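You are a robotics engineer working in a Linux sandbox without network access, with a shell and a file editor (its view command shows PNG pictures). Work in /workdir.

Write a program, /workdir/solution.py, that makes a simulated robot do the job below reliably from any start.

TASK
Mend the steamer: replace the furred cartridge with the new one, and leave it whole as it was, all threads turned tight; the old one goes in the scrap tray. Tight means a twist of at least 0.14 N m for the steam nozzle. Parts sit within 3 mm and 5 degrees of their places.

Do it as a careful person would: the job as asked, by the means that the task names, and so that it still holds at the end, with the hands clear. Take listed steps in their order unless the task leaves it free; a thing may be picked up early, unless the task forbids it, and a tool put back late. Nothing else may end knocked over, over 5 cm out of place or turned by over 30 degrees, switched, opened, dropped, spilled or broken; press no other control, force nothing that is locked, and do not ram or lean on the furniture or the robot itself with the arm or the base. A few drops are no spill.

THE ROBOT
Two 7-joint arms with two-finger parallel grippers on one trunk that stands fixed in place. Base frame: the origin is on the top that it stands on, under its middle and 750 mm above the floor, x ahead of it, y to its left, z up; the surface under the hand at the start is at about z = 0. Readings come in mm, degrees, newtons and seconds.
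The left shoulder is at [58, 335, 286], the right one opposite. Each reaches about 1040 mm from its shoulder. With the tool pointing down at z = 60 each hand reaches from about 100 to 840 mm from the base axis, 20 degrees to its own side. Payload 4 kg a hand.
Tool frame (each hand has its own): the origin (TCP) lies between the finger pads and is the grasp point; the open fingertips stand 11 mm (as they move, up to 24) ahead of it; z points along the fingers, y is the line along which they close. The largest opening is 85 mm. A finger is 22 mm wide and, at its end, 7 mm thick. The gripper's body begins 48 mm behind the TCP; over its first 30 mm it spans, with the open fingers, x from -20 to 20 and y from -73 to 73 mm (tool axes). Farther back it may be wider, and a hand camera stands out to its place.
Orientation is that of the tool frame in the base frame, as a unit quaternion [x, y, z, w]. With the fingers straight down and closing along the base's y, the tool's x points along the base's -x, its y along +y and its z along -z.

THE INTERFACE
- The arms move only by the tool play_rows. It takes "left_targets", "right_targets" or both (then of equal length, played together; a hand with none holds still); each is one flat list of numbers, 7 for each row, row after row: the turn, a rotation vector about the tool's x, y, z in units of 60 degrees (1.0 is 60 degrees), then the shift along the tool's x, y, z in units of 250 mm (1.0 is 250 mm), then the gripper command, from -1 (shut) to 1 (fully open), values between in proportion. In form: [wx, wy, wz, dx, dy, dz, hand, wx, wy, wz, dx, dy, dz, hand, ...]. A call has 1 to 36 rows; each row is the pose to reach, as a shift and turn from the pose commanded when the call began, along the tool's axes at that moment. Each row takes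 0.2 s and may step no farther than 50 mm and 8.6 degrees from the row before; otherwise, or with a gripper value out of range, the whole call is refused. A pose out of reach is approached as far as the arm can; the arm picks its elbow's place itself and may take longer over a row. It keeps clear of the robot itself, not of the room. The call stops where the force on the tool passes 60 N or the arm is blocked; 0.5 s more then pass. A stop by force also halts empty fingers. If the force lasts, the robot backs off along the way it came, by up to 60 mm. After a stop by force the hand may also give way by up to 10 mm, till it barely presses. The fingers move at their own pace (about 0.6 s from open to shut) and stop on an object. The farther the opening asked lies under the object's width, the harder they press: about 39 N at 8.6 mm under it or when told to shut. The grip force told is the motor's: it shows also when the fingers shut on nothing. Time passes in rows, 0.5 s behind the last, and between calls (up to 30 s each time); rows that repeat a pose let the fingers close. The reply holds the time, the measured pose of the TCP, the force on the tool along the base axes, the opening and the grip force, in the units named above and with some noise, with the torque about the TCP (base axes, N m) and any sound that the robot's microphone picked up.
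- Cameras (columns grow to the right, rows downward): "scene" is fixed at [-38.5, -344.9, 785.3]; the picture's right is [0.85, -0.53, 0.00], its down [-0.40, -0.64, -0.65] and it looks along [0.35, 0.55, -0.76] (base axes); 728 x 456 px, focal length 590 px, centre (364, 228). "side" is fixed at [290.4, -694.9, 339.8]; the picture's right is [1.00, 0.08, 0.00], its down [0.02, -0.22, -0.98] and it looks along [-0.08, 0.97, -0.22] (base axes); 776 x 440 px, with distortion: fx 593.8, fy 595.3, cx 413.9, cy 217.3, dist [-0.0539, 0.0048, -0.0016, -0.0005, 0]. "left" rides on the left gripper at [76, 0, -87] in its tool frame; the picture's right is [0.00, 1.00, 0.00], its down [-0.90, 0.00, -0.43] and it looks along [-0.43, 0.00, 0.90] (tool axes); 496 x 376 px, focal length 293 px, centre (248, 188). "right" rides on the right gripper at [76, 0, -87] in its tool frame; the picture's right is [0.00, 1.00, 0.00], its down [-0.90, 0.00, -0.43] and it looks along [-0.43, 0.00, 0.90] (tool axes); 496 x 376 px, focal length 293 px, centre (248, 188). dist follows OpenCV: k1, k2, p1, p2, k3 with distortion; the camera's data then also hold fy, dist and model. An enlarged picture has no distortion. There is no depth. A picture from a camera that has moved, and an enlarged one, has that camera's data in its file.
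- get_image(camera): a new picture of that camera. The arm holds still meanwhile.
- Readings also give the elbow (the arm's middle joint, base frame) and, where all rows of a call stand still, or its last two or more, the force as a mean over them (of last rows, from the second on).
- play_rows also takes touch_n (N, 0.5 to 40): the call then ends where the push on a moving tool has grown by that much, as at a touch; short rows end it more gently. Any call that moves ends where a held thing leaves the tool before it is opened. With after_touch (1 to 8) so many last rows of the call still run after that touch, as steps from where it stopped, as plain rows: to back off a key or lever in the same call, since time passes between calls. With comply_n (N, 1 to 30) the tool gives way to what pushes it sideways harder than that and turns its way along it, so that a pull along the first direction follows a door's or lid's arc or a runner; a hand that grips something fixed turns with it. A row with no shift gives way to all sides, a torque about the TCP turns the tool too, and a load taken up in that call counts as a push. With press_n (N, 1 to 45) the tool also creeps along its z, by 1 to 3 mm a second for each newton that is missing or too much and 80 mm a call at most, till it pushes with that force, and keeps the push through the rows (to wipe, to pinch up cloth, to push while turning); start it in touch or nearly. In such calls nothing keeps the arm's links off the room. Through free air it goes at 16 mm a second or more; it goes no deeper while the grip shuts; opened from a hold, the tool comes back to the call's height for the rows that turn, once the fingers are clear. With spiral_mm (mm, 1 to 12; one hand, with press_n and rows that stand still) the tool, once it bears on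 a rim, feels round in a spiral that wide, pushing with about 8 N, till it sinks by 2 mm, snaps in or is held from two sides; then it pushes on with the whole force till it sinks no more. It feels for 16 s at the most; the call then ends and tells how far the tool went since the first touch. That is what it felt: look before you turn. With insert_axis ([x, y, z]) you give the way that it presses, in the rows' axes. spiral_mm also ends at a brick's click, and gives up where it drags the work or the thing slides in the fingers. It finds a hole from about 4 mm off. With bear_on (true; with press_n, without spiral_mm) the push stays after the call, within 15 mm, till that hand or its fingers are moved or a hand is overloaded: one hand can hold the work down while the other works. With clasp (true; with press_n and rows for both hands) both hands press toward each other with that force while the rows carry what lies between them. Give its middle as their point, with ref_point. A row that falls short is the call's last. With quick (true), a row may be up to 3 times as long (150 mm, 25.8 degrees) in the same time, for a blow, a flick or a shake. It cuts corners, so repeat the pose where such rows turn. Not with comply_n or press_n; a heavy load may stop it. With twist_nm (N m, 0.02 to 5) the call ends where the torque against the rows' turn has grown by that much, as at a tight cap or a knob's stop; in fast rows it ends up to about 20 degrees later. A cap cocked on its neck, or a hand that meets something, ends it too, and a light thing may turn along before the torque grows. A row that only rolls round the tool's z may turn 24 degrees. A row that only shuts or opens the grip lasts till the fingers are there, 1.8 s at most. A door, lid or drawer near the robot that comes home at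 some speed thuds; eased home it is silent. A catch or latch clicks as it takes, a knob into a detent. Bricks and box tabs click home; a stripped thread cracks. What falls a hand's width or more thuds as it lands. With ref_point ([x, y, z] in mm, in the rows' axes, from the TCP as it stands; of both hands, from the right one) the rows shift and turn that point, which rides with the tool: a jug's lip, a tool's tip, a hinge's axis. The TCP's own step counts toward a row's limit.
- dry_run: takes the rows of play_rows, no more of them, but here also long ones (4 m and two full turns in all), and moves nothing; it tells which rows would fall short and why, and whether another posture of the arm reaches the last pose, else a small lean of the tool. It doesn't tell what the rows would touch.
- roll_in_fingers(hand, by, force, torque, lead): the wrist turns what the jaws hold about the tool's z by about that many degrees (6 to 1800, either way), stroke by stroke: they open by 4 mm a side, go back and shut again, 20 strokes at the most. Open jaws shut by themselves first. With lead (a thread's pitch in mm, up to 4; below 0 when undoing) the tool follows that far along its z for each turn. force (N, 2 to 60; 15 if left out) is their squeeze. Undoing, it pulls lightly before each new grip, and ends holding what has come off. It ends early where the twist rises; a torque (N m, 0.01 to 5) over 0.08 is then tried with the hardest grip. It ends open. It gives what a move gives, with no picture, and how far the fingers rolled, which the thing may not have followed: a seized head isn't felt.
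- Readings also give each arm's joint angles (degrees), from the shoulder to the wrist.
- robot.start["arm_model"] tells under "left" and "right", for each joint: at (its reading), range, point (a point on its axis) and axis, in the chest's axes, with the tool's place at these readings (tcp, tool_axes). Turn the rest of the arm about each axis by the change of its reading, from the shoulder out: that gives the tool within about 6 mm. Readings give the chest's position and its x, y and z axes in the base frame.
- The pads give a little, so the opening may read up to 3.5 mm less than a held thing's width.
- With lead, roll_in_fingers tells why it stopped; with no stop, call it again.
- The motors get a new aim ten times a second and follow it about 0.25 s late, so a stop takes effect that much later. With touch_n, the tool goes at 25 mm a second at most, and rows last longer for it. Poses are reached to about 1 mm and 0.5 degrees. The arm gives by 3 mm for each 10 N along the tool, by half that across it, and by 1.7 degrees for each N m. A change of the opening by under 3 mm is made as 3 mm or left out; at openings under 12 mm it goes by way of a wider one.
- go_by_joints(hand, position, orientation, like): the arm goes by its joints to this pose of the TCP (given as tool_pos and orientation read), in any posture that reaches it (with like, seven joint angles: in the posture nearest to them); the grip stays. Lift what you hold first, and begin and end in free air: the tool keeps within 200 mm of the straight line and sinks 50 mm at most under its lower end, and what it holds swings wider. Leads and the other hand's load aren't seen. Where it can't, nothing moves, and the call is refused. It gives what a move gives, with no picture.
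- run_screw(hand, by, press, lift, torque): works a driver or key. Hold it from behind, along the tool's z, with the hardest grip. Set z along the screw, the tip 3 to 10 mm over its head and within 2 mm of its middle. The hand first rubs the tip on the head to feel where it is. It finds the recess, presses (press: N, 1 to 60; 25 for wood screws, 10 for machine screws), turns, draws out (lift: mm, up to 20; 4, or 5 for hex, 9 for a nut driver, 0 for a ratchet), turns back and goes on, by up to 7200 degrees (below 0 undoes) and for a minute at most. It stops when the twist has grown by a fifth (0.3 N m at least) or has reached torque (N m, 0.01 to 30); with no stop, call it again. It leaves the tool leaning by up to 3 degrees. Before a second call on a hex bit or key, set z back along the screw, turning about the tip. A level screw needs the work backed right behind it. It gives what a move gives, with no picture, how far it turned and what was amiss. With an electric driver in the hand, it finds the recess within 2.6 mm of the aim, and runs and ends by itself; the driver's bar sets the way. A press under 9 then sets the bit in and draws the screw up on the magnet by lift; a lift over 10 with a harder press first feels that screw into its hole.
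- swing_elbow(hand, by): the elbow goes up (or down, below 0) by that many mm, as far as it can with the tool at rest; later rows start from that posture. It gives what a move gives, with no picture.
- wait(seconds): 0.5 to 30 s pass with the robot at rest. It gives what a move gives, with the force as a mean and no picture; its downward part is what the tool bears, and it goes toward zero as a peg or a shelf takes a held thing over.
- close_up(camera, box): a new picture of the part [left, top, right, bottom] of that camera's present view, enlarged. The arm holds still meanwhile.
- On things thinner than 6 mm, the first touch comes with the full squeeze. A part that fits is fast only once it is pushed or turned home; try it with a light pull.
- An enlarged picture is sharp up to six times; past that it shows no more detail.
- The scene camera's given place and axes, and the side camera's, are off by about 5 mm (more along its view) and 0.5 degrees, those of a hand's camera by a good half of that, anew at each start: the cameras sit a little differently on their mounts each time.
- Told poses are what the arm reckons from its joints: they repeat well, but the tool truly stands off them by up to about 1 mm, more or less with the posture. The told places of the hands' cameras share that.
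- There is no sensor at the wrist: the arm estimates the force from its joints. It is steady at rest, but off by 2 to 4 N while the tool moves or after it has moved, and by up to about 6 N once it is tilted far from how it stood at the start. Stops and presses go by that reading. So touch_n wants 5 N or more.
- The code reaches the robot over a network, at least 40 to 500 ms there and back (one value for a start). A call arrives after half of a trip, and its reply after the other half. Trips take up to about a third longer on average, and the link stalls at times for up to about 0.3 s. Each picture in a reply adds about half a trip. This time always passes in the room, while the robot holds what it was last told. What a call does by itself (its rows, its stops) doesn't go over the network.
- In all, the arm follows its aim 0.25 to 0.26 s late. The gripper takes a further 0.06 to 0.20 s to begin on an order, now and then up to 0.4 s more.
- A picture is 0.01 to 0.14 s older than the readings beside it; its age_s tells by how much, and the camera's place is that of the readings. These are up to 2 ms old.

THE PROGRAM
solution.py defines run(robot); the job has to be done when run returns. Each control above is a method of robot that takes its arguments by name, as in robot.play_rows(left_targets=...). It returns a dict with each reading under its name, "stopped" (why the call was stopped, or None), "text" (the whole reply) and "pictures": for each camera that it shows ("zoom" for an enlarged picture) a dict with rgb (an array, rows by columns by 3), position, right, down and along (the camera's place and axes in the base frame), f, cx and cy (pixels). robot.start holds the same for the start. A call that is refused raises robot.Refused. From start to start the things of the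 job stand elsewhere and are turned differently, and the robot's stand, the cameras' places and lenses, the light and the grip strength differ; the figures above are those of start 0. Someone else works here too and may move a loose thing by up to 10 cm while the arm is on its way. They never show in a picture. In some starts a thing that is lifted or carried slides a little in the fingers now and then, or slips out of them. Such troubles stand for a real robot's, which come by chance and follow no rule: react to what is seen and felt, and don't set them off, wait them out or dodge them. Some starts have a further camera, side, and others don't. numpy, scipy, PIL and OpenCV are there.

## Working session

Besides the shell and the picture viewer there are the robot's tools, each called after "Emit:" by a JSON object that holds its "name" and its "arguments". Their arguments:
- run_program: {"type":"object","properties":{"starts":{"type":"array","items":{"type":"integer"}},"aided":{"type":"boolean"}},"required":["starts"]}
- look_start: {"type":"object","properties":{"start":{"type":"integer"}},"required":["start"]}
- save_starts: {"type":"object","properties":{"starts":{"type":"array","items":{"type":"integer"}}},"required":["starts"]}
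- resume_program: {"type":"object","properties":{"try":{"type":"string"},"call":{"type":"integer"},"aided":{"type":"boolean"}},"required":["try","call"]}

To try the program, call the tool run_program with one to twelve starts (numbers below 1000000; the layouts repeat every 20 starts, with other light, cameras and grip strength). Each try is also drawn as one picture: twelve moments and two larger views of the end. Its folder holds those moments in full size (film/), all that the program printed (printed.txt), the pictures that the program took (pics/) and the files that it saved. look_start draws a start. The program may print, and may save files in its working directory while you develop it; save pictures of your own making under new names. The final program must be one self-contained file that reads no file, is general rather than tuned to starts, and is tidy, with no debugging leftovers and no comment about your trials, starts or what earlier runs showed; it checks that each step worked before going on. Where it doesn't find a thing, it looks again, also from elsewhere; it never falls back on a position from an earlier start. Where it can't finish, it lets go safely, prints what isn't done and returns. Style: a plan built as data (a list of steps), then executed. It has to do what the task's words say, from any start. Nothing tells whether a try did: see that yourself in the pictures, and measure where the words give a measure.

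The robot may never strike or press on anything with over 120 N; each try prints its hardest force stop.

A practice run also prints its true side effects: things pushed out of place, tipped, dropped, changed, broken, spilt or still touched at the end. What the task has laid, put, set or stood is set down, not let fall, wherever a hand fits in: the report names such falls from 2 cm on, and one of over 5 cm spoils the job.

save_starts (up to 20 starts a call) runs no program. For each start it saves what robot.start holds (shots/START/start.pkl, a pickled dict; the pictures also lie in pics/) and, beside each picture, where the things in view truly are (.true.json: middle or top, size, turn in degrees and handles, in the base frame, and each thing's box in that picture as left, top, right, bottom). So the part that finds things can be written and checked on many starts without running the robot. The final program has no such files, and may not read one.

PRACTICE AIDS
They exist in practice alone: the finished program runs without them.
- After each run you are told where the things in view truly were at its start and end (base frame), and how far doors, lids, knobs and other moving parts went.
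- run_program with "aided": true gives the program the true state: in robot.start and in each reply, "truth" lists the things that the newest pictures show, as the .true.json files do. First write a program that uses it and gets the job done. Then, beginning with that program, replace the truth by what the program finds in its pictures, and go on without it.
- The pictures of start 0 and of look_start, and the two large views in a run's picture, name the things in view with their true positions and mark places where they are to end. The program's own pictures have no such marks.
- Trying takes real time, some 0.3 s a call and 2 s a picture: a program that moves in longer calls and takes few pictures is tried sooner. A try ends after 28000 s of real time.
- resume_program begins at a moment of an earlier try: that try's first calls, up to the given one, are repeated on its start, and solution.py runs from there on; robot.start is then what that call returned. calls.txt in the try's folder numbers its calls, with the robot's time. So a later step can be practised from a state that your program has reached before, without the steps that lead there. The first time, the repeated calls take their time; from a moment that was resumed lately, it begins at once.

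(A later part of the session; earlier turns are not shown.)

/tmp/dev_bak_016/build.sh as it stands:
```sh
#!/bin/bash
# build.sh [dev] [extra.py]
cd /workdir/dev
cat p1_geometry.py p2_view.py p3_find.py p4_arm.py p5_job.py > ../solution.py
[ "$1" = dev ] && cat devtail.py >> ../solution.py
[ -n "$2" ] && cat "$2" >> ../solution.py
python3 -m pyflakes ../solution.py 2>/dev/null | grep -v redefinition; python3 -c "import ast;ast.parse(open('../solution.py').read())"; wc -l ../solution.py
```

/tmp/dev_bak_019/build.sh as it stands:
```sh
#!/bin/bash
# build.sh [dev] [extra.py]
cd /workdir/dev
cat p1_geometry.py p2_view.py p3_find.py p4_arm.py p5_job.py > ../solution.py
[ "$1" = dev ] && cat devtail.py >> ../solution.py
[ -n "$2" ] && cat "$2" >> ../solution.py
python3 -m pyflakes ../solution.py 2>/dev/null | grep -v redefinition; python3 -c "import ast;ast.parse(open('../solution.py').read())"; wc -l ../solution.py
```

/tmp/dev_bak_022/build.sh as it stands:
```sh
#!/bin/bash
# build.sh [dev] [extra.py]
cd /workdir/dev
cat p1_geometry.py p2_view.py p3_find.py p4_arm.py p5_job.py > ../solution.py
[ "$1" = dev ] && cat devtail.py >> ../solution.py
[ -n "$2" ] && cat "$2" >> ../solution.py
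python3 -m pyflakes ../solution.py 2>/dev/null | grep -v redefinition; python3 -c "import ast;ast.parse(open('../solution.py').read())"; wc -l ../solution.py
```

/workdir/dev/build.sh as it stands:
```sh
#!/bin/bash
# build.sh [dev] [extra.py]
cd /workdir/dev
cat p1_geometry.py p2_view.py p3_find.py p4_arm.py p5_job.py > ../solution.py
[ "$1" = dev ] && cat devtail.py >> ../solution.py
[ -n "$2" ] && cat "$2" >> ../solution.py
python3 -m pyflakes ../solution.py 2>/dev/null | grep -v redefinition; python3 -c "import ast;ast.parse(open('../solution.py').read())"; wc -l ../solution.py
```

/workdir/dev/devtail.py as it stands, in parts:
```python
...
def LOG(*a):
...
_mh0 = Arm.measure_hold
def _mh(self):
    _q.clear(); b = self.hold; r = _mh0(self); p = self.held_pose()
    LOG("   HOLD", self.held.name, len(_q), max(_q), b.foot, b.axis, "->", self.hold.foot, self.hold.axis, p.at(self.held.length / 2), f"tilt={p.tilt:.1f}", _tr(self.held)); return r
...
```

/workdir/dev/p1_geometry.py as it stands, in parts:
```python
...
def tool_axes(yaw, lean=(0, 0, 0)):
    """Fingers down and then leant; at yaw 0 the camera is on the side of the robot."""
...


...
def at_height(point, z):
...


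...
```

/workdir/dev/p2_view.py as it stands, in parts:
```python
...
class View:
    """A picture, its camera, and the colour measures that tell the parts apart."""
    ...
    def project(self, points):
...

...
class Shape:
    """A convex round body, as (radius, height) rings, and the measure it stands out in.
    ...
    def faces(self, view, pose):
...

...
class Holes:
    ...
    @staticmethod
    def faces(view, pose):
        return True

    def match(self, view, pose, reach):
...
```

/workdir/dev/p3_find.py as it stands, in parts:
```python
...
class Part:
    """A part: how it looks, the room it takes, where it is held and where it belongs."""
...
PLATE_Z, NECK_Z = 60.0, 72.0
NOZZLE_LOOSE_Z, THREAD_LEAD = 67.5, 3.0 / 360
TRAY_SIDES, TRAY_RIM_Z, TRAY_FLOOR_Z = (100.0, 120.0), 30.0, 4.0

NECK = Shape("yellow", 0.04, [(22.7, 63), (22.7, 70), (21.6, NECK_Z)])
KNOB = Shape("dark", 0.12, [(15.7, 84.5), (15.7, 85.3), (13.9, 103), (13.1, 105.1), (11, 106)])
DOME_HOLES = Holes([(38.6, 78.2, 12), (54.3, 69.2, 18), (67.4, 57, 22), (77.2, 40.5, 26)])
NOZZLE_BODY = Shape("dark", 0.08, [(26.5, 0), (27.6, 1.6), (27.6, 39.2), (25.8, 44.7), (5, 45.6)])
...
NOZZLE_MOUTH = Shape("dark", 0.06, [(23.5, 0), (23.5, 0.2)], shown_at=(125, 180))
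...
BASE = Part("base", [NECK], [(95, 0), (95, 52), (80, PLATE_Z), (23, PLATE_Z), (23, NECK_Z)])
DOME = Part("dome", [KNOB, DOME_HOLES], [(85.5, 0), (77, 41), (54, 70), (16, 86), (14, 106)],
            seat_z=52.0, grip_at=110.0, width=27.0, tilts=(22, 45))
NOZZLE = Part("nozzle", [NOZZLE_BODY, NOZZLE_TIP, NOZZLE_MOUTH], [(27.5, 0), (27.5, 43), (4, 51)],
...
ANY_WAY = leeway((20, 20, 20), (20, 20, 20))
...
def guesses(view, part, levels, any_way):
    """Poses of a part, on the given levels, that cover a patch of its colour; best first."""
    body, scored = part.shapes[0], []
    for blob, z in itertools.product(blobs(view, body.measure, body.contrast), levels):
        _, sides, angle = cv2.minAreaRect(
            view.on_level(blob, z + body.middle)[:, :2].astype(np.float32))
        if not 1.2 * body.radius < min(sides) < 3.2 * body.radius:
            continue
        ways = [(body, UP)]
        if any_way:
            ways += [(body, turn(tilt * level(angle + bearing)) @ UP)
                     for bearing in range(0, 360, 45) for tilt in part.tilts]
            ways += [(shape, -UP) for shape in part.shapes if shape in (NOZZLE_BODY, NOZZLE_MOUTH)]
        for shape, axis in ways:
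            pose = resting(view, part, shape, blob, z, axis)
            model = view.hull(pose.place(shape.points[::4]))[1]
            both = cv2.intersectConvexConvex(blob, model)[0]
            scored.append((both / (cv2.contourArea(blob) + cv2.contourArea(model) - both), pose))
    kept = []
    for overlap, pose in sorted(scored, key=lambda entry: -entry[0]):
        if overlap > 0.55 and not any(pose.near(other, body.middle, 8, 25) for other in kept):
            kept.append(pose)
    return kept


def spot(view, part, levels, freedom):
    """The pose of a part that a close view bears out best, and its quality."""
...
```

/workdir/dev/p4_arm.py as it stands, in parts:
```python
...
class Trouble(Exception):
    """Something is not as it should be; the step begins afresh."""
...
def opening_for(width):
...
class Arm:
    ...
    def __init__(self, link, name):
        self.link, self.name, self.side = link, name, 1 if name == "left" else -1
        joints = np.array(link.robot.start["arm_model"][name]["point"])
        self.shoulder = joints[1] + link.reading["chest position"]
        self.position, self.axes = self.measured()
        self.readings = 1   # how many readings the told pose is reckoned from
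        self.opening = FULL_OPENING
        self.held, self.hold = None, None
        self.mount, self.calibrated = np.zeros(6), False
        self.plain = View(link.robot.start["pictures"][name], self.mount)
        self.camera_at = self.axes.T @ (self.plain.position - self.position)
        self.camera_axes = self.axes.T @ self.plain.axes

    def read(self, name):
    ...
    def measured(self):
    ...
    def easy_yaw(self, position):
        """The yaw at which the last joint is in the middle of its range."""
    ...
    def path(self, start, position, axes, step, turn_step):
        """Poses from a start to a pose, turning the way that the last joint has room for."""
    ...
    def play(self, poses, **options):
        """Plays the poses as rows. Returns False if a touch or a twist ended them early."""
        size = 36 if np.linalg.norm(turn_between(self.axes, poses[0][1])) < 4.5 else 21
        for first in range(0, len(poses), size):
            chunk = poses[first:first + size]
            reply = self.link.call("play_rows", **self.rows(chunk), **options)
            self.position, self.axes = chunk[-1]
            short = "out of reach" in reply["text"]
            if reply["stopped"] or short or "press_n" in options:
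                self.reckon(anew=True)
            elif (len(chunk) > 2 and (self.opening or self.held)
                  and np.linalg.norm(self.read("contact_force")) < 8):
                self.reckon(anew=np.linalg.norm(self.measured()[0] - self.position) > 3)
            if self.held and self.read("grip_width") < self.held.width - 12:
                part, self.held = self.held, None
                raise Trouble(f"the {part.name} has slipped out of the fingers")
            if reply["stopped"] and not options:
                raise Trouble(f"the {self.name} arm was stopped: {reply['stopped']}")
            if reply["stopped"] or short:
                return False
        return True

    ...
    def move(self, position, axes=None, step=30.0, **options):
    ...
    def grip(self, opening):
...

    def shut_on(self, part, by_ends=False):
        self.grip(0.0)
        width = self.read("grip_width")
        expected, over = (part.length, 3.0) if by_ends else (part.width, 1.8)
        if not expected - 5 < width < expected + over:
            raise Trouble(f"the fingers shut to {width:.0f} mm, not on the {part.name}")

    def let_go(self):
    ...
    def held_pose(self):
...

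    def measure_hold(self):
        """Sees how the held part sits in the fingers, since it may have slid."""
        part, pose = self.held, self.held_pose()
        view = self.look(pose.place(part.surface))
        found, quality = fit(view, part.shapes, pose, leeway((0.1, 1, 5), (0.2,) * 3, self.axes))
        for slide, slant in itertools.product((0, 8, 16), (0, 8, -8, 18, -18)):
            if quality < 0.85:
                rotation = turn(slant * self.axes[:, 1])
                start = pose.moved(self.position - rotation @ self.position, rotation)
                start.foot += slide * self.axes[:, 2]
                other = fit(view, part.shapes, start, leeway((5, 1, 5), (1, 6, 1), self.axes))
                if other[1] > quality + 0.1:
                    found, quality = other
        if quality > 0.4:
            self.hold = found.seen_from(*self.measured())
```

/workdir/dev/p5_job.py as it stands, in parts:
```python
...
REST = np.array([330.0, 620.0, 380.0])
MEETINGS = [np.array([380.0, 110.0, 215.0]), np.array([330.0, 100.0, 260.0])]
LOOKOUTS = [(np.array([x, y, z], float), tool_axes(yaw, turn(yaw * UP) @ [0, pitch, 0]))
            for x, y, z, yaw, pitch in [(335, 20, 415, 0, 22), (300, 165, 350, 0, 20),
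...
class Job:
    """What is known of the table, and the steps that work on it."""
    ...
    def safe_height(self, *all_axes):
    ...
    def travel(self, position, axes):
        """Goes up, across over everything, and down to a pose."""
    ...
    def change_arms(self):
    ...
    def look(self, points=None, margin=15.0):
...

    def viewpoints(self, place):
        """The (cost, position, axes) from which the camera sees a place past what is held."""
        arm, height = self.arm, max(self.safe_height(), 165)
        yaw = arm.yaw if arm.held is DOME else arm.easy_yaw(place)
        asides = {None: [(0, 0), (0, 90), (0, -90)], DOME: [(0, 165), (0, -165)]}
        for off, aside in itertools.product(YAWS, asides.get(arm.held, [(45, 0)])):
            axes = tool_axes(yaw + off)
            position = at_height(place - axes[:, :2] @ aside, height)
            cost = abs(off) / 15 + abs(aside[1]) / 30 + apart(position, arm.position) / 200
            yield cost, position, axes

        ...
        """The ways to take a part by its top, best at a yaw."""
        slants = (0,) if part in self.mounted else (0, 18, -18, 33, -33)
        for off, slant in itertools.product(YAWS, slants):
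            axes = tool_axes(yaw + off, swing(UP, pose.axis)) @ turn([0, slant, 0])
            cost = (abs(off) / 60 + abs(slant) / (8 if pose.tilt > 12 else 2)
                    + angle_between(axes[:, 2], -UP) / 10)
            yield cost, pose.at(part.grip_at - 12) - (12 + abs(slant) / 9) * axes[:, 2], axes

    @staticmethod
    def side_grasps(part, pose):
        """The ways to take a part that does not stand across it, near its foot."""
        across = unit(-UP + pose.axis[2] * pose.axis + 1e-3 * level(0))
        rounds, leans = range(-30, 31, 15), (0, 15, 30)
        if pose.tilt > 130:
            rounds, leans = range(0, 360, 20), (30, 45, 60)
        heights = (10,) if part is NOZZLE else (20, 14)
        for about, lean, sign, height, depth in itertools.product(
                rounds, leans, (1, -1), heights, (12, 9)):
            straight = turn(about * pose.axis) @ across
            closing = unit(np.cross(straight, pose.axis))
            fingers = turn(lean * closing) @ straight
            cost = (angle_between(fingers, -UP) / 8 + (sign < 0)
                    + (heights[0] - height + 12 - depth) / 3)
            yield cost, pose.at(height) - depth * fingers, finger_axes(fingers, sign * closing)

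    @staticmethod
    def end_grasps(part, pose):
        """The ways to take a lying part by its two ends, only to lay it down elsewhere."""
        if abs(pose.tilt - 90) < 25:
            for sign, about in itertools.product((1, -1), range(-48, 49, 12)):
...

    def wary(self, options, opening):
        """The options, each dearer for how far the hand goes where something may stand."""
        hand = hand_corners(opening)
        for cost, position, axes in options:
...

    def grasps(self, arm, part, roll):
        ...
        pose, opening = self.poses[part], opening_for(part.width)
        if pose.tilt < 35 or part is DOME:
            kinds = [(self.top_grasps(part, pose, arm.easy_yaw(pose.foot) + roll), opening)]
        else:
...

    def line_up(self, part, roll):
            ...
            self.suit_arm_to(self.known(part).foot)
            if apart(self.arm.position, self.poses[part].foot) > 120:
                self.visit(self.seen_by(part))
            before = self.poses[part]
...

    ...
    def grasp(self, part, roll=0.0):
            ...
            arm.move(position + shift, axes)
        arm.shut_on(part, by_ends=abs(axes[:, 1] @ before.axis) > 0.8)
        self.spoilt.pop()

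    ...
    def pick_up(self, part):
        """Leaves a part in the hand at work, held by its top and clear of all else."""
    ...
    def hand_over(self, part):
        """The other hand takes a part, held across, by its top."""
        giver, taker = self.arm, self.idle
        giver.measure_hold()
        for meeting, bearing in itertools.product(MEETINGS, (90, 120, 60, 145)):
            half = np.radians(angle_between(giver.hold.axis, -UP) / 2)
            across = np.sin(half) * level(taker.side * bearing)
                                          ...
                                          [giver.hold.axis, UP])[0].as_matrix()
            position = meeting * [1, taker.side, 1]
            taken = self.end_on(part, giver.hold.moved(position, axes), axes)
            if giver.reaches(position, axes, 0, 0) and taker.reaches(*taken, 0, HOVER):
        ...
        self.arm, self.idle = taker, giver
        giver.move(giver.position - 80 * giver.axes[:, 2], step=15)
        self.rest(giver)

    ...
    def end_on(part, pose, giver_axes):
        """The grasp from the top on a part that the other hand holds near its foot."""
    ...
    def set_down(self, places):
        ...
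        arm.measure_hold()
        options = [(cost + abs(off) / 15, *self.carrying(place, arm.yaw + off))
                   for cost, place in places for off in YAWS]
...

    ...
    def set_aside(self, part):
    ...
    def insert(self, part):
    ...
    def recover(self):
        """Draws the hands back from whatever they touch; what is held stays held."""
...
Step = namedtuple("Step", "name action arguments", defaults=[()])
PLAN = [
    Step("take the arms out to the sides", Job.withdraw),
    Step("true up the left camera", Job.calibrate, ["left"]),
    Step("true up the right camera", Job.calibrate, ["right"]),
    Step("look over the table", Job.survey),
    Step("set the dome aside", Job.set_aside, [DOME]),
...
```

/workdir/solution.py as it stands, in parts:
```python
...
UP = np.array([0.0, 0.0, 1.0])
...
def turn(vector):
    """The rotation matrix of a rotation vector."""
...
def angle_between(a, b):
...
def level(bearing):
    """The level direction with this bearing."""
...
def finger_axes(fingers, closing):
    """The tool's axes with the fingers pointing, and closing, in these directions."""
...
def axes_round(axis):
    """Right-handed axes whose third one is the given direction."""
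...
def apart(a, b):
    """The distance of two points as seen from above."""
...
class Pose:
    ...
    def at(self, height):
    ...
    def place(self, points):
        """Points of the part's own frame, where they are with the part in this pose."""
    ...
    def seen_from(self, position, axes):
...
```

View /tmp/a.png

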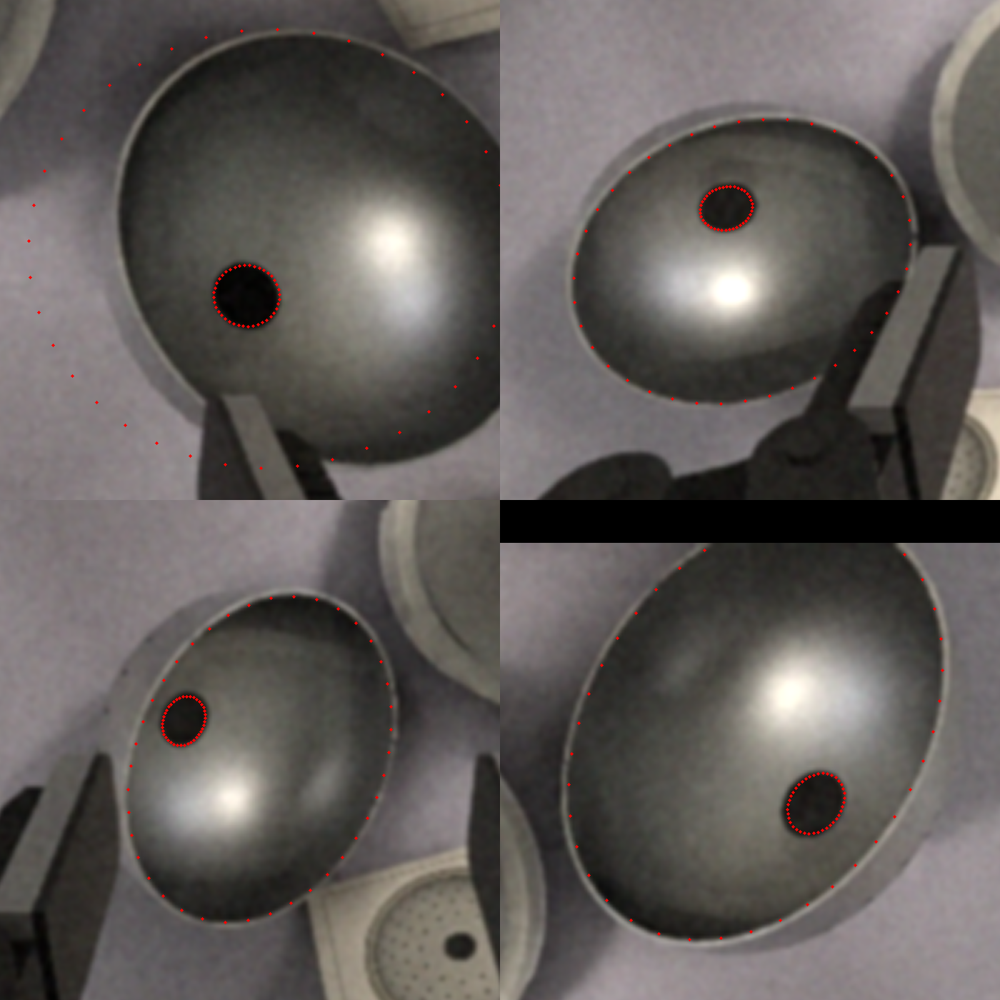

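```bash
cd /workdir/dev; python3 - <<'E'
def edit(f,pairs):
    s=open(f).read()
    for a,b in pairs:
        assert s.count(a)==1,(f,a,s.count(a)); s=s.replace(a,b)
    open(f,'w').write(s)
edit('p2_view.py',[("""    def faces(view, pose):
        return True
""","""    def faces(view, pose):
        return (view.position - pose.foot) @ pose.axis > 0
""")])
edit('p3_find.py',[
("""KNOB = Shape("dark", 0.12, [(15.7, 84.5), (15.7, 85.3), (13.9, 103), (13.1, 105.1), (11, 106)])
""","""KNOB = Shape("dark", 0.12, [(15.7, 84.5), (15.7, 85.3), (13.9, 103), (13.1, 105.1), (11, 106)],
             shown_at=(0, 110))
KNOB_FOOT = Shape("dark", 0.08, [(15.4, 83), (15.4, 83.2)], shown_at=(110, 180))
DOME_MOUTH = Shape("dark", 0.04, [(82, 0), (82, 0.2)], shown_at=(90, 180))
"""),
("""DOME = Part("dome", [KNOB, DOME_HOLES], [(85.5, 0), (77, 41), (54, 70), (16, 86), (14, 106)],
""","""DOME = Part("dome", [KNOB, DOME_HOLES, KNOB_FOOT, DOME_MOUTH],
            [(85.5, 0), (77, 41), (54, 70), (16, 86), (14, 106)],
"""),
("""NOZZLE_LOOSE_Z, THREAD_LEAD = 67.5, 3.0 / 360
""","""NOZZLE_LOOSE_Z, THREAD_LEAD = 67.5, 3.0 / 360
DOME_WALL, BOWL_UP_TILT = 3.0, 137.0
"""),
("""            ways += [(shape, -UP) for shape in part.shapes if shape in (NOZZLE_BODY, NOZZLE_MOUTH)]
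""","""            ways += [(shape, -UP) for shape in part.shapes if shape in (NOZZLE_BODY, NOZZLE_MOUTH)]
            ways += [(KNOB_FOOT, turn(BOWL_UP_TILT * level(bearing)) @ UP)
                     for bearing in range(0, 360, 20) if part is DOME]
"""),
])
edit('p4_arm.py',[
("""        self.held, self.hold = None, None
        self.mount""","""        self.held, self.hold, self.gripped = None, None, 0.0
        self.mount"""),
("""            if self.held and self.read("grip_width") < self.held.width - 12:
""","""            if self.held and (self.read("grip_width") < self.gripped - 10
                              or "left the tool" in reply["text"]):
"""),
("""    def shut_on(self, part, by_ends=False):
        self.grip(0.0)
        width = self.read("grip_width")
        expected, over = (part.length, 3.0) if by_ends else (part.width, 1.8)
        if not expected - 5 < width < expected + over:
            raise Trouble(f"the fingers shut to {width:.0f} mm, not on the {part.name}")
""","""    def shut_on(self, part, width=None, over=1.8):
        self.grip(0.0)
        self.gripped = self.read("grip_width")
        if not -5 < self.gripped - (width or part.width) < over:
            raise Trouble(f"the fingers shut to {self.gripped:.0f} mm, not on the {part.name}")
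"""),
("""    def measure_hold(self):
        \"\"\"Sees how the held part sits in the fingers, since it may have slid.\"\"\"
        part, pose = self.held, self.held_pose()
        view = self.look(pose.place(part.surface))
""","""    def measure_hold(self, other_arm=None):
        \"\"\"Sees how the held part sits in the fingers. Returns whether it shows there.\"\"\"
        part, pose = self.held, self.held_pose()
        view = (other_arm or self).look(pose.place(part.surface))
"""),
("""            self.hold = found.seen_from(*self.measured())
""","""            self.hold = found.seen_from(*self.measured())
        return quality > 0.4
"""),
])
edit('p5_job.py',[
("""MEETINGS = [np.array([380.0, 110.0, 215.0]), np.array([330.0, 100.0, 260.0])]
""","""MEETINGS = np.array([[380.0, 110.0, 215.0], [330.0, 100.0, 260.0]])
DOME_MEETINGS = np.array([[350.0, -50.0, 270.0], [350.0, 0.0, 330.0], [350.0, -110.0, 330.0]])
"""),
("""    def viewpoints(self, place):
""","""    def turning(self, angle):
        \"\"\"The cost of turning the hand; the dome is to face the way that it did.\"\"\"
        return abs(angle) / (1 if self.arm.held is DOME else 15)

    def viewpoints(self, place):
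"""),
("cost = abs(off) / 15 + abs(aside[1])","cost = self.turning(off) + abs(aside[1])"),
("options = [(cost + abs(off) / 15, *self","options = [(cost + self.turning(off), *self"),
("""    def wary(self, options, opening):
""","""    @staticmethod
    def rim_grasps(part, pose):
        \"\"\"The ways to pinch the dome's wall at the rim, with the camera looking into the bowl.\"\"\"
        for about, sign, lean in itertools.product(range(0, 360, 10), (1, -1), (20, 30)):
            wall = axes_round(pose.axis) @ turn(about * UP) @ turn([8, 0, 0])
            axes = finger_axes(wall[:, 2], sign * wall[:, 1]) @ turn([0, lean, 0])
            position = pose.foot + (part.radius - DOME_WALL / 2) * wall[:, 1] - 10 * axes[:, 2]
            yield angle_between(axes[:, 2], -UP) / 8, position, axes

    def bowl_up(self, part):
        return part is DOME and self.poses[part].tilt > 90

    def wary(self, options, opening):
"""),
("""        if pose.tilt < 35 or part is DOME:
""","""        if self.bowl_up(part):
            narrow = opening_for(DOME_WALL)
            kinds = [(self.wary(self.rim_grasps(part, pose), narrow), narrow)]
        elif pose.tilt < 35 or part is DOME:
"""),
("""            if apart(self.arm.position, self.poses[part].foot) > 120:
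""","""            if apart(self.arm.position, self.poses[part].foot) > 120 and not self.bowl_up(part):
"""),
("""        arm.shut_on(part, by_ends=abs(axes[:, 1] @ before.axis) > 0.8)
""","""        if self.bowl_up(part):
            arm.shut_on(part, DOME_WALL, over=7)
        elif abs(axes[:, 1] @ before.axis) > 0.8:
            arm.shut_on(part, part.length, over=3)
        else:
            arm.shut_on(part)
"""),
("""        \"\"\"The other hand takes a part, held across, by its top.\"\"\"
        giver, taker = self.arm, self.idle
        giver.measure_hold()
        for meeting, bearing in itertools.product(MEETINGS, (90, 120, 60, 145)):
""","""        \"\"\"The other hand takes a part, held across or by its rim, by its top.\"\"\"
        giver, taker = self.arm, self.idle
        giver.measure_hold()
        meetings = DOME_MEETINGS if part is DOME else MEETINGS
        for meeting, bearing in itertools.product(meetings, (90, 120, 60, 145)):
"""),
("""            position = meeting * [1, taker.side, 1]
""","""            position = meeting * [1, taker.side, 1] - giver.hold.foot[1] * axes[:, 1]
"""),
("""        giver.measure_hold()
        position, axes = self.end_on(part, giver.held_pose(), giver.axes)
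        taker.move(position - 45""","""        giver.measure_hold(taker if part is DOME else None)
        position, axes = self.end_on(part, giver.held_pose(), giver.axes)
        taker.move(position - 45"""),
("giver.move(giver.position - 80 * giver.axes[:, 2], step=15)","giver.move(giver.position - (70 + part.radius / 2) * giver.axes[:, 2], step=15)"),
])
edit('devtail.py',[("def _mh(self):","def _mh(self, *a):"),("r = _mh0(self);","r = _mh0(self, *a);")])
E
./build.sh
cat > t68.py <<'E'
import sys,glob,json,time; sys.path.insert(0,'/workdir')
from solution import *
from PIL import Image
np.set_printoptions(precision=1,suppress=True)
d='/workdir/runs/040_start5404/pics/'
def load(f):
    p=json.load(open(f[:-3]+'json')); p['rgb']=np.array(Image.open(f).convert('RGB')); return View(p,np.zeros(6))
for f in sorted(glob.glob(d+'*.png')):
    n=int(f.split('/')[-1][:3])
    if not 85<=n<=131: continue
    v=load(f); t=time.time(); g=guesses(v,DOME,[0,60,52],True)
    if 'right' in f:
        pl=[]; 
        for x in g:
            u=v.project(x.at(95))
            if all(np.linalg.norm(u-o)>15 for o in pl): pl.append(u)
        ax=turn(137*level(-116+90))@UP; u=v.project(np.array([367,-221,48])+35*ax)
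        print(n,'plain',len(g),'rank',[i for i,o in enumerate(pl) if np.linalg.norm(o-u)<25])
    else:
        p,q=spot(v,DOME,[0,60,52],ANY_WAY)
        if q>0.45: print(n,'  zoom',len(g),round(q,2),p.at(53),round(p.tilt),round(time.time()-t,1))
E
python3 t68.py
```

```text
1674 ../solution.py
85 plain 96 rank [0]
91 plain 208 rank [0]
93   zoom 68 0.79 [ 361.5 -214.2   52.4] 139 2.2
98 plain 135 rank []
105 plain 78 rank [0]
109   zoom 31 0.82 [ 363.1 -218.    45.4] 139 1.7
113 plain 147 rank []
120 plain 69 rank [0]
126 plain 66 rank []
```

```bash
cd /workdir/dev; cat > tip.py <<'E'

# ======== development: let the dome fall over the steamer's edge
_rng = np.random.default_rng()
def _tip(job):
    job.pick_up(DOME)
    if job.arm.name != "right": job.set_aside(DOME); job.change_arms(); job.pick_up(DOME)
    arm = job.arm
    way = level(_rng.uniform(-115, -65)); p = job.poses[BASE].foot + _rng.uniform(*_OFF) * way
    axes = tool_axes(arm.easy_yaw(p))
    job.travel(at_height(p - 20 * way, job.safe_height(axes)), axes)
    LOG("!!!!! TROUBLE INJECT dome", (p - job.poses[BASE].foot).round())
    arm.held = None; arm.opening = 30
    arm.move(arm.position + 70 * way, step=float(_rng.uniform(10, 25)))
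    arm.grip(0.0)
    job.recover()
PLAN[4:4] = [s for _ in range(_N) for s in (Step("tip", _tip), Step("aside", Job.set_aside, [DOME]))]
if _CUT: del PLAN[4 + 2 * _N:]
E
(echo '_OFF, _N, _CUT = (60, 110), 3, True'; cat tip.py) > x2.py; ./build.sh dev x2.py
```

```text
1772 ../solution.py
```

Emit:
{"name": "run_program", "arguments": {"starts": [44,47,52], "aided": true}}

```text
start 44: the program ran to its end; ended at 302 s after 171 calls; force stops 0; side effects: none; picture: runs/041_start44/film.png
truly, at the start (base frame, mm): cap steamer middle [313.0, -14.0, 36.0], turned -54.0 degrees; new cartridge middle [256.0, 244.0, 43.0], turned 20.0 degrees; steam dome middle [313.0, -14.0, 105.0], turned -54.0 degrees; scrap tray top [368.0, 268.0, 4.0], turned -85.0 degrees; scrap tray middle [368.0, 268.0, 15.0], turned -85.0 degrees; cap steamer leaflet middle [569.0, 14.0, 133.0], turned -88.0 degrees; box lid middle [263.0, 508.0, 100.0], turned -88.0 degrees; cartridge board middle [224.0, 216.0, 12.0], turned -93.0 degrees; spray bottle trigger middle [587.0, -451.0, 225.0], turned to -0.0 degrees (shut 0.0, open 20.0); baseball cap middle [294.0, 505.0, 74.0], its own corners [[165.0, 584.0, 38.0], [165.0, 441.0, 27.0], [373.0, 430.0, 60.0], [370.0, 566.0, 82.0]], 71% lying open; storage box middle [263.0, 508.0, 50.0], turned -88.0 degrees; baseball cap middle [272.0, 514.0, 49.0], its own corners [[123.0, 580.0, 15.0], [133.0, 430.0, 13.0], [343.0, 438.0, 15.0], [400.0, 607.0, 62.0]], 68% lying open; spray bottle middle [600.0, -485.0, 135.0], turned -70.0 degrees
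truly, at the end (base frame, mm): cap steamer middle [313.0, -14.0, 36.0], turned -54.0 degrees; new cartridge middle [256.0, 244.0, 43.0], turned 20.0 degrees; steam nozzle middle [313.0, -14.0, 86.0], turned -54.0 degrees; steam dome middle [330.0, -250.0, 53.0], turned -6.0 degrees; scrap tray top [368.0, 268.0, 4.0], turned -85.0 degrees; cap brush middle [209.0, -428.0, 16.0], turned -62.0 degrees; sponge middle [390.0, -485.0, 16.0]; box lid middle [263.0, 508.0, 100.0], turned -88.0 degrees; spray bottle trigger middle [587.0, -451.0, 225.0], turned to -0.0 degrees (shut 0.0, open 20.0); baseball cap middle [294.0, 505.0, 74.0], its own corners [[165.0, 584.0, 38.0], [165.0, 441.0, 27.0], [373.0, 430.0, 60.0], [370.0, 566.0, 82.0]], 71% lying open; cap steamer leaflet middle [569.0, 14.0, 133.0], turned -88.0 degrees; storage box middle [263.0, 508.0, 50.0], turned -88.0 degrees; spray bottle middle [600.0, -485.0, 135.0], turned -70.0 degrees; baseball cap middle [272.0, 514.0, 49.0], its own corners [[123.0, 580.0, 15.0], [133.0, 430.0, 13.0], [343.0, 438.0, 15.0], [400.0, 607.0, 62.0]], 68% lying open; lint roller roll middle [222.0, -607.0, 26.0], turned to 0.0 degrees (shut 0.0, open 360.0)
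truly, parts that move: spray bottle trigger turns from 0 (shut) to 20 (open) degrees: -0 at the start, -0 to -0 on the way, -0 at the end; lint roller roll turns from 0 (shut) to 360 (open) degrees: 0 at the start, 0 to 0 on the way, 0 at the end
The steamer is mended.

start 47: the program ran to its end; ended at 332 s after 190 calls; force stops 0; side effects: cap brush was pushed out of place; picture: runs/041_start47/film.png
truly, at the start (base frame, mm): cap steamer middle [295.0, -56.0, 36.0], turned -73.0 degrees; new cartridge middle [192.0, 238.0, 43.0], turned 153.0 degrees; steam dome middle [295.0, -56.0, 105.0], turned -73.0 degrees; scrap tray top [377.0, 274.0, 4.0], turned -96.0 degrees; cap steamer leaflet middle [558.0, -30.0, 133.0], turned -96.0 degrees; scrap tray middle [377.0, 274.0, 15.0], turned -96.0 degrees; spray bottle trigger middle [587.0, -451.0, 225.0], turned to -0.0 degrees (shut 0.0, open 20.0); cartridge board middle [231.0, 222.0, 12.0], turned -64.0 degrees; box lid middle [263.0, 508.0, 100.0], turned -88.0 degrees; baseball cap middle [294.0, 505.0, 74.0], its own corners [[165.0, 584.0, 38.0], [165.0, 441.0, 27.0], [373.0, 430.0, 60.0], [370.0, 566.0, 82.0]], 71% lying open; storage box middle [263.0, 508.0, 50.0], turned -88.0 degrees; baseball cap middle [272.0, 514.0, 49.0], its own corners [[123.0, 580.0, 15.0], [133.0, 430.0, 13.0], [343.0, 438.0, 15.0], [400.0, 607.0, 62.0]], 68% lying open
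truly, at the end (base frame, mm): cap steamer middle [295.0, -56.0, 36.0], turned -73.0 degrees; new cartridge middle [192.0, 238.0, 43.0], turned 153.0 degrees; steam nozzle middle [295.0, -56.0, 86.0], turned -73.0 degrees; steam dome middle [340.0, -301.0, 53.0], turned 163.0 degrees; scrap tray top [377.0, 274.0, 4.0], turned -96.0 degrees; sponge middle [390.0, -485.0, 16.0]; cap brush middle [187.0, -459.0, 16.0], turned -30.0 degrees; spray bottle trigger middle [587.0, -451.0, 225.0], turned to -0.0 degrees (shut 0.0, open 20.0); box lid middle [263.0, 508.0, 100.0], turned -88.0 degrees; spray bottle middle [600.0, -485.0, 135.0], turned -70.0 degrees; baseball cap middle [294.0, 505.0, 74.0], its own corners [[165.0, 584.0, 38.0], [165.0, 441.0, 27.0], [373.0, 430.0, 60.0], [370.0, 566.0, 82.0]], 71% lying open; cap steamer leaflet middle [558.0, -30.0, 133.0], turned -96.0 degrees; lint roller roll middle [222.0, -607.0, 26.0], turned to 0.0 degrees (shut 0.0, open 360.0); storage box middle [263.0, 508.0, 50.0], turned -88.0 degrees; baseball cap middle [272.0, 514.0, 49.0], its own corners [[123.0, 580.0, 15.0], [133.0, 430.0, 13.0], [343.0, 438.0, 15.0], [400.0, 607.0, 62.0]], 68% lying open; lid of the empty box middle [495.0, -665.0, 100.0], turned -92.0 degrees
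truly, parts that move: spray bottle trigger turns from 0 (shut) to 20 (open) degrees: -0 at the start, -0 to -0 on the way, -0 at the end; lint roller roll turns from 0 (shut) to 360 (open) degrees: 0 at the start, 0 to 0 on the way, 0 at the end
The steamer is mended.

start 52: the program ran to its end; ended at 418 s after 277 calls; force stops 0; side effects: steam dome is still touched; picture: runs/041_start52/film.png
truly, at the start (base frame, mm): cap steamer middle [317.0, -69.0, 36.0], turned -54.0 degrees; new cartridge middle [188.0, 111.0, 17.0], turned 29.0 degrees; steam dome middle [317.0, -69.0, 105.0], turned -54.0 degrees; scrap tray top [336.0, 242.0, 4.0], turned -103.0 degrees; spray bottle trigger middle [587.0, -451.0, 225.0], turned to -0.0 degrees (shut 0.0, open 20.0); scrap tray middle [336.0, 242.0, 15.0], turned -103.0 degrees; cap steamer leaflet middle [560.0, 15.0, 133.0], turned -90.0 degrees; spray bottle middle [600.0, -485.0, 135.0], turned -70.0 degrees; sponge middle [390.0, -485.0, 16.0]; box lid middle [263.0, 508.0, 100.0], turned -88.0 degrees; cartridge board middle [176.0, 212.0, 12.0], turned -59.0 degrees; baseball cap middle [294.0, 505.0, 74.0], its own corners [[165.0, 584.0, 38.0], [165.0, 441.0, 27.0], [373.0, 430.0, 60.0], [370.0, 566.0, 82.0]], 71% lying open; storage box middle [263.0, 508.0, 50.0], turned -88.0 degrees; cap brush middle [209.0, -428.0, 16.0], turned -62.0 degrees; baseball cap middle [272.0, 514.0, 49.0], its own corners [[123.0, 580.0, 15.0], [133.0, 430.0, 13.0], [343.0, 438.0, 15.0], [400.0, 607.0, 62.0]], 68% lying open
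truly, at the end (base frame, mm): cap steamer middle [317.0, -69.0, 36.0], turned -54.0 degrees; new cartridge middle [188.0, 111.0, 17.0], turned 29.0 degrees; steam nozzle middle [317.0, -69.0, 86.0], turned -54.0 degrees; steam dome middle [367.0, 13.0, 250.0], turned 168.0 degrees; scrap tray top [336.0, 242.0, 4.0], turned -103.0 degrees; cap steamer leaflet middle [560.0, 15.0, 133.0], turned -90.0 degrees; box lid middle [263.0, 508.0, 100.0], turned -88.0 degrees; baseball cap middle [294.0, 505.0, 74.0], its own corners [[165.0, 584.0, 38.0], [165.0, 441.0, 27.0], [373.0, 430.0, 60.0], [370.0, 566.0, 82.0]], 71% lying open; storage box middle [263.0, 508.0, 50.0], turned -88.0 degrees; baseball cap middle [272.0, 514.0, 49.0], its own corners [[123.0, 580.0, 15.0], [133.0, 430.0, 13.0], [343.0, 438.0, 15.0], [400.0, 607.0, 62.0]], 68% lying open; scrap tray middle [336.0, 242.0, 15.0], turned -103.0 degrees
truly, parts that move: spray bottle trigger turns from 0 (shut) to 20 (open) degrees: -0 at the start, -0 to -0 on the way, -0 at the end; lint roller roll turns from 0 (shut) to 360 (open) degrees: 0 at the start, 0 to 0 on the way, 0 at the end
aside: the fingers shut to 0 mm, not on the dome
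aside: the fingers shut to 0 mm, not on the dome
aside: the fingers shut to 0 mm, not on the dome
aside: the fingers shut to 0 mm, not on the dome
aside: the fingers shut to 0 mm, not on the dome
aside: the fingers shut to 0 mm, not on the dome
aside: the fingers shut to 0 mm, not on the dome
aside: the fingers shut to 0 mm, not on the dome
aside: the fingers shut to 0 mm, not on the dome
aside: the fingers shut to 0 mm, not on the dome
let go: there is no way to set down the dome
Not done: aside
```

```bash
cd /workdir/dev; for s in 44 47 52; do echo "== $s"; sed -n '/INJECT/,$p' ../runs/041_start$s/log.txt | grep -E "SIGHT.* True|CHOICE take|TROUBLE|HOLD" | sed 's/  */ /g' | cut -c1-215 | head -26; done
```

```text
== 44
!!!!! TROUBLE INJECT dome [ 27. -60. 0.]
 SIGHT dome True 1 0.88 0.88 [333.38 -76.84 95.2 ] tilt=33.4 TRUE c=[333.0, -78.0, 96.0] tilt=34 yaw=-59.0
 CHOICE take the dome right -10.7 [ 342.59 -106.84 142.79] opening 49.0 tilt 33
 SIGHT dome True 1 0.98 0.98 [333.5 -77.13 95.48] tilt=33.7 TRUE c=[333.0, -78.0, 96.0] tilt=34 yaw=-59.0
 SIGHT dome True 1 0.95 0.95 [333.02 -77.39 95.67] tilt=33.6 TRUE c=[333.0, -78.0, 96.0] tilt=34 yaw=-59.0
 HOLD dome 1 0.97 [ 0.03 -0.44 109.59] [-0. 0. -1.] -> [ 0.4 -0.25 110.48] [-0. -0. -1.] [338.07 -92.99 216.11] tilt=33.7 TRUE c=[338.0, -94.0, 217.0] tilt=33 yaw=-60.0
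 HOLD dome 1 0.99 [ 0.4 -0.25 110.48] [-0. -0. -1.] -> [ 0.22 -0.36 109.56] [-0. -0. -1.] [ 329.33 -249.7 178.84] tilt=0.2 TRUE c=[330.0, -250.0, 179.0] tilt=1 yaw=-62.0
 SIGHT dome True 1 1.0 1.0 [ 330.06 -249.23 52.83] tilt=0.3 TRUE c=[330.0, -250.0, 53.0] tilt=0 yaw=-62.0
 CHOICE take the dome right -14.0 [ 329.74 -249.33 109.82] opening 49.0 tilt 0
 SIGHT dome True 1 1.0 1.0 [ 330.52 -249.24 52.72] tilt=0.4 TRUE c=[330.0, -250.0, 53.0] tilt=0 yaw=-62.0
 SIGHT dome True 1 0.97 0.97 [ 330.01 -249.24 52.79] tilt=0.4 TRUE c=[330.0, -250.0, 53.0] tilt=0 yaw=-62.0
!!!!! TROUBLE INJECT dome [-32. -81. 0.]
 SIGHT dome True 55 0.24 0.77 [291.89 -78.85 94.67] tilt=36.3 TRUE c=[292.0, -80.0, 95.0] tilt=36 yaw=-30.0
 CHOICE take the dome right -9.6 [ 282.89 -108.55 144.23] opening 49.0 tilt 19
 SIGHT dome True 1 0.93 0.93 [291.41 -79.55 94.44] tilt=36.0 TRUE c=[292.0, -80.0, 95.0] tilt=36 yaw=-30.0
 SIGHT dome True 1 0.92 0.92 [291.17 -79.45 94.47] tilt=35.6 TRUE c=[292.0, -80.0, 95.0] tilt=36 yaw=-30.0
 HOLD dome 1 1.0 [ 29.92 -0.38 107.64] [-0.3 -0. -0.95] -> [ 29.82 -0.21 107.87] [-0.3 -0. -0.95] [285.19 -96.71 217.9 ] tilt=35.4 TRUE c=[286.0, -97.0, 218.0] tilt=36 yaw=-30.0
 HOLD dome 1 1.0 [ 29.82 -0.21 107.87] [-0.3 -0. -0.95] -> [ 29.81 -0.08 107.58] [-0.3 -0. -0.95] [ 329.92 -250.22 200.65] tilt=0.3 TRUE c=[330.0, -250.0, 201.0] tilt=0 yaw=-32.0
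 SIGHT dome True 1 0.94 0.94 [ 330.09 -249.29 52.58] tilt=0.2 TRUE c=[330.0, -250.0, 53.0] tilt=0 yaw=-32.0
 CHOICE take the dome right -14.0 [ 330.09 -249.07 109.57] opening 49.0 tilt 0
 SIGHT dome True 1 0.99 0.99 [ 330.14 -249.45 52.72] tilt=0.3 TRUE c=[330.0, -250.0, 53.0] tilt=0 yaw=-32.0
 SIGHT dome True 1 0.96 0.96 [ 329.73 -249.46 52.96] tilt=0.3 TRUE c=[330.0, -250.0, 53.0] tilt=0 yaw=-32.0
!!!!! TROUBLE INJECT dome [ 28. -64. 0.]
 SIGHT dome True 1 0.93 0.93 [334.06 -72.78 97.5 ] tilt=31.2 TRUE c=[334.0, -74.0, 98.0] tilt=31 yaw=-3.0
 CHOICE take the dome right -10.9 [ 343.38 -100.84 146.23] opening 49.0 tilt 31
 SIGHT dome True 1 0.99 0.99 [334.11 -72.96 97.96] tilt=31.4 TRUE c=[334.0, -74.0, 98.0] tilt=31 yaw=-3.0
== 47
!!!!! TROUBLE INJECT dome [ -9. -62. 0.]
 SIGHT dome True 5 0.47 0.87 [ 228.43 -262.54 51.37] tilt=138.7 TRUE c=[228.0, -264.0, 48.0] tilt=138 yaw=-8.0
 CHOICE take the dome left -9.7 [ 234.38 -293.67 144.68] opening 25.0 tilt 35
 SIGHT dome True 1 0.95 0.95 [ 227.59 -262.23 48.7 ] tilt=139.0 TRUE c=[228.0, -264.0, 48.0] tilt=138 yaw=-8.0
 SIGHT dome True 1 0.98 0.98 [ 227.29 -261.7 50.22] tilt=139.1 TRUE c=[228.0, -264.0, 48.0] tilt=138 yaw=-8.0
 HOLD dome 16 0.23 [-0.44 83.12 8.64] [-0.33 -0.15 0.93] -> [-0.44 83.12 8.64] [-0.33 -0.15 0.93] [ 228.42 -262.44 174.64] tilt=138.4 TRUE c=[235.0, -274.0, 170.0] tilt=131 yaw=-8.0
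 HOLD dome 16 0.83 [-0.44 83.12 8.64] [-0.33 -0.15 0.93] -> [-3.89 81.42 17.88] [-0.13 -0.26 0.96] [340.07 -70.56 333.24] tilt=87.3 TRUE c=[340.0, -70.0, 334.0] tilt=87 yaw=159.0
 HOLD dome 2 0.96 [ -0.56 0.05 109.46] [ 0. -0. -1.] -> [ 13.76 1.79 108.14] [-0.13 -0.01 -0.99] [343.45 -72.4 326.3 ] tilt=80.7 TRUE c=[344.0, -71.0, 327.0] tilt=80 yaw=137.0
 HOLD dome 2 0.96 [ 13.76 1.79 108.14] [-0.13 -0.01 -0.99] -> [ 12.8 1.2 108.81] [-0.14 -0.01 -0.99] [ 341.21 -298.9 187.95] tilt=0.1 TRUE c=[341.0, -299.0, 187.0] tilt=1 yaw=97.0
 SIGHT dome True 1 0.95 0.95 [ 341.04 -299.88 53.44] tilt=0.2 TRUE c=[341.0, -300.0, 53.0] tilt=0 yaw=97.0
 CHOICE take the dome right -14.0 [ 341.19 -300.03 110.44] opening 49.0 tilt 0
 SIGHT dome True 1 1.0 1.0 [ 340.87 -299.81 53.82] tilt=0.1 TRUE c=[341.0, -300.0, 53.0] tilt=0 yaw=97.0
 SIGHT dome True 1 0.96 0.96 [ 340.96 -299.58 53.6 ] tilt=0.1 TRUE c=[341.0, -300.0, 53.0] tilt=0 yaw=97.0
!!!!! TROUBLE INJECT dome [ -5. -74. 0.]
 SIGHT dome True 5 0.29 0.99 [ 286.12 -111.66 100.95] tilt=24.6 TRUE c=[286.0, -112.0, 101.0] tilt=25 yaw=136.0
 CHOICE take the dome right -11.5 [ 282.41 -135.11 152.77] opening 49.0 tilt 25
 SIGHT dome True 1 1.0 1.0 [ 285.85 -112.47 101.1 ] tilt=24.7 TRUE c=[286.0, -112.0, 101.0] tilt=25 yaw=136.0
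 SIGHT dome True 1 0.94 0.94 [ 285.82 -112.18 101.57] tilt=24.4 TRUE c=[286.0, -112.0, 101.0] tilt=25 yaw=136.0
 HOLD dome 1 0.97 [ 0.27 -0.5 109.9 ] [ 0. 0. -1.] -> [ -0.7 -1.13 109.86] [ 0.01 0. -1. ] [ 283.12 -125.58 208.3 ] tilt=23.9 TRUE c=[283.0, -126.0, 207.0] tilt=24 yaw=136.0
 HOLD dome 1 0.97 [ -0.7 -1.13 109.86] [ 0.01 0. -1. ] -> [ -0.09 -0.84 110.09] [ 0.01 0. -1. ] [ 340.63 -299.59 178.01] tilt=0.4 TRUE c=[341.0, -300.0, 178.0] tilt=1 yaw=134.0
 SIGHT dome True 1 0.98 0.98 [ 339.97 -300.16 53.48] tilt=0.1 TRUE c=[340.0, -301.0, 53.0] tilt=0 yaw=134.0
 CHOICE take the dome right -14.0 [ 340.02 -300.07 110.48] opening 49.0 tilt 0
 SIGHT dome True 1 1.0 1.0 [ 339.88 -300.1 53.56] tilt=0.1 TRUE c=[340.0, -301.0, 53.0] tilt=0 yaw=134.0
 SIGHT dome True 1 0.96 0.96 [ 340.06 -300.03 53.6 ] tilt=0.2 TRUE c=[340.0, -301.0, 53.0] tilt=0 yaw=134.0
!!!!! TROUBLE INJECT dome [ 30. -80. 0.]
 SIGHT dome True 1 0.9 0.9 [ 321.15 -120.37 94.79] tilt=36.6 TRUE c=[321.0, -120.0, 95.0] tilt=37 yaw=169.0
== 52
!!!!! TROUBLE INJECT dome [-14. -62. 0.]
 SIGHT dome True 5 0.23 0.86 [ 310.11 -138.21 93.7 ] tilt=37.0 TRUE c=[311.0, -138.0, 94.0] tilt=38 yaw=-51.0
 CHOICE take the dome right -10.3 [ 307.49 -172.44 139.2 ] opening 49.0 tilt 37
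 SIGHT dome True 1 0.95 0.95 [ 310.27 -137.88 94.16] tilt=38.2 TRUE c=[311.0, -138.0, 94.0] tilt=38 yaw=-51.0
 SIGHT dome True 1 0.94 0.94 [ 310.41 -137.97 94.19] tilt=38.1 TRUE c=[311.0, -138.0, 94.0] tilt=38 yaw=-51.0
 HOLD dome 1 0.96 [ 0.25 0.13 109.69] [ 0.01 0. -1. ] -> [ -0.07 0.15 109.64] [ 0.01 0. -1. ] [ 309.06 -157.96 219.19] tilt=37.9 TRUE c=[310.0, -158.0, 219.0] tilt=38 yaw=-51.0
 HOLD dome 1 0.96 [ -0.07 0.15 109.64] [ 0.01 0. -1. ] -> [ -0.07 0.21 109.78] [ 0.01 0. -1. ] [ 460.27 -319.89 177.92] tilt=0.0 TRUE c=[461.0, -320.0, 178.0] tilt=0 yaw=-58.0
 SIGHT dome True 1 0.96 0.96 [ 459.94 -319.57 52.71] tilt=0.3 TRUE c=[461.0, -320.0, 53.0] tilt=0 yaw=-58.0
 CHOICE take the dome right -14.0 [ 460.18 -319.78 109.71] opening 49.0 tilt 0
 SIGHT dome True 1 0.99 0.99 [ 459.83 -319.59 52.84] tilt=0.0 TRUE c=[461.0, -320.0, 53.0] tilt=0 yaw=-58.0
 SIGHT dome True 1 0.92 0.92 [ 460.06 -319.82 53.11] tilt=0.1 TRUE c=[461.0, -320.0, 53.0] tilt=0 yaw=-58.0
!!!!! TROUBLE INJECT dome [ 26. -103. 0.]
 SIGHT dome True 7 0.31 0.87 [ 340.88 -169.22 95.16] tilt=38.9 TRUE c=[342.0, -170.0, 95.0] tilt=39 yaw=-25.0
 CHOICE take the dome right -10.1 [ 350.23 -203.75 139.54] opening 49.0 tilt 39
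 SIGHT dome True 1 0.96 0.96 [ 341.28 -169.18 95.33] tilt=39.3 TRUE c=[342.0, -170.0, 95.0] tilt=39 yaw=-25.0
 SIGHT dome True 1 0.91 0.91 [ 341.44 -169.29 95.19] tilt=39.4 TRUE c=[342.0, -170.0, 95.0] tilt=39 yaw=-25.0
 HOLD dome 1 0.94 [ 0.77 0. 109.94] [-0. 0. -1.] -> [ 0.32 0.22 109.72] [ 0. 0. -1.] [ 347.26 -188.84 219.9 ] tilt=39.2 TRUE c=[347.0, -189.0, 220.0] tilt=39 yaw=-25.0
 HOLD dome 1 0.98 [ 0.32 0.22 109.72] [ 0. 0. -1.] -> [ 0.85 0.16 110.06] [-0. 0. -1.] [ 460.05 -320.02 178.04] tilt=0.2 TRUE c=[460.0, -321.0, 178.0] tilt=0 yaw=-33.0
 SIGHT dome True 1 0.96 0.96 [ 460.36 -319.6 52.77] tilt=0.3 TRUE c=[461.0, -320.0, 53.0] tilt=0 yaw=-33.0
 CHOICE take the dome right -14.0 [ 460.49 -319.82 109.76] opening 49.0 tilt 0
 SIGHT dome True 1 0.97 0.97 [ 460.34 -319.72 52.92] tilt=0.0 TRUE c=[461.0, -320.0, 53.0] tilt=0 yaw=-33.0
 SIGHT dome True 1 0.91 0.91 [ 460.39 -320.08 53.02] tilt=0.1 TRUE c=[461.0, -320.0, 53.0] tilt=0 yaw=-33.0
!!!!! TROUBLE INJECT dome [ 14. -67. 0.]
 SIGHT dome True 1 1.0 1.0 [ 375.85 -281.3 50.43] tilt=139.0 TRUE c=[377.0, -283.0, 48.0] tilt=138 yaw=-32.0
 CHOICE take the dome right -12.7 [ 316.76 -222.3 102.04] opening 25.0 tilt 10
 SIGHT dome True 1 0.96 0.96 [ 376.08 -282.14 48.73] tilt=138.3 TRUE c=[377.0, -283.0, 48.0] tilt=138 yaw=-32.0
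```

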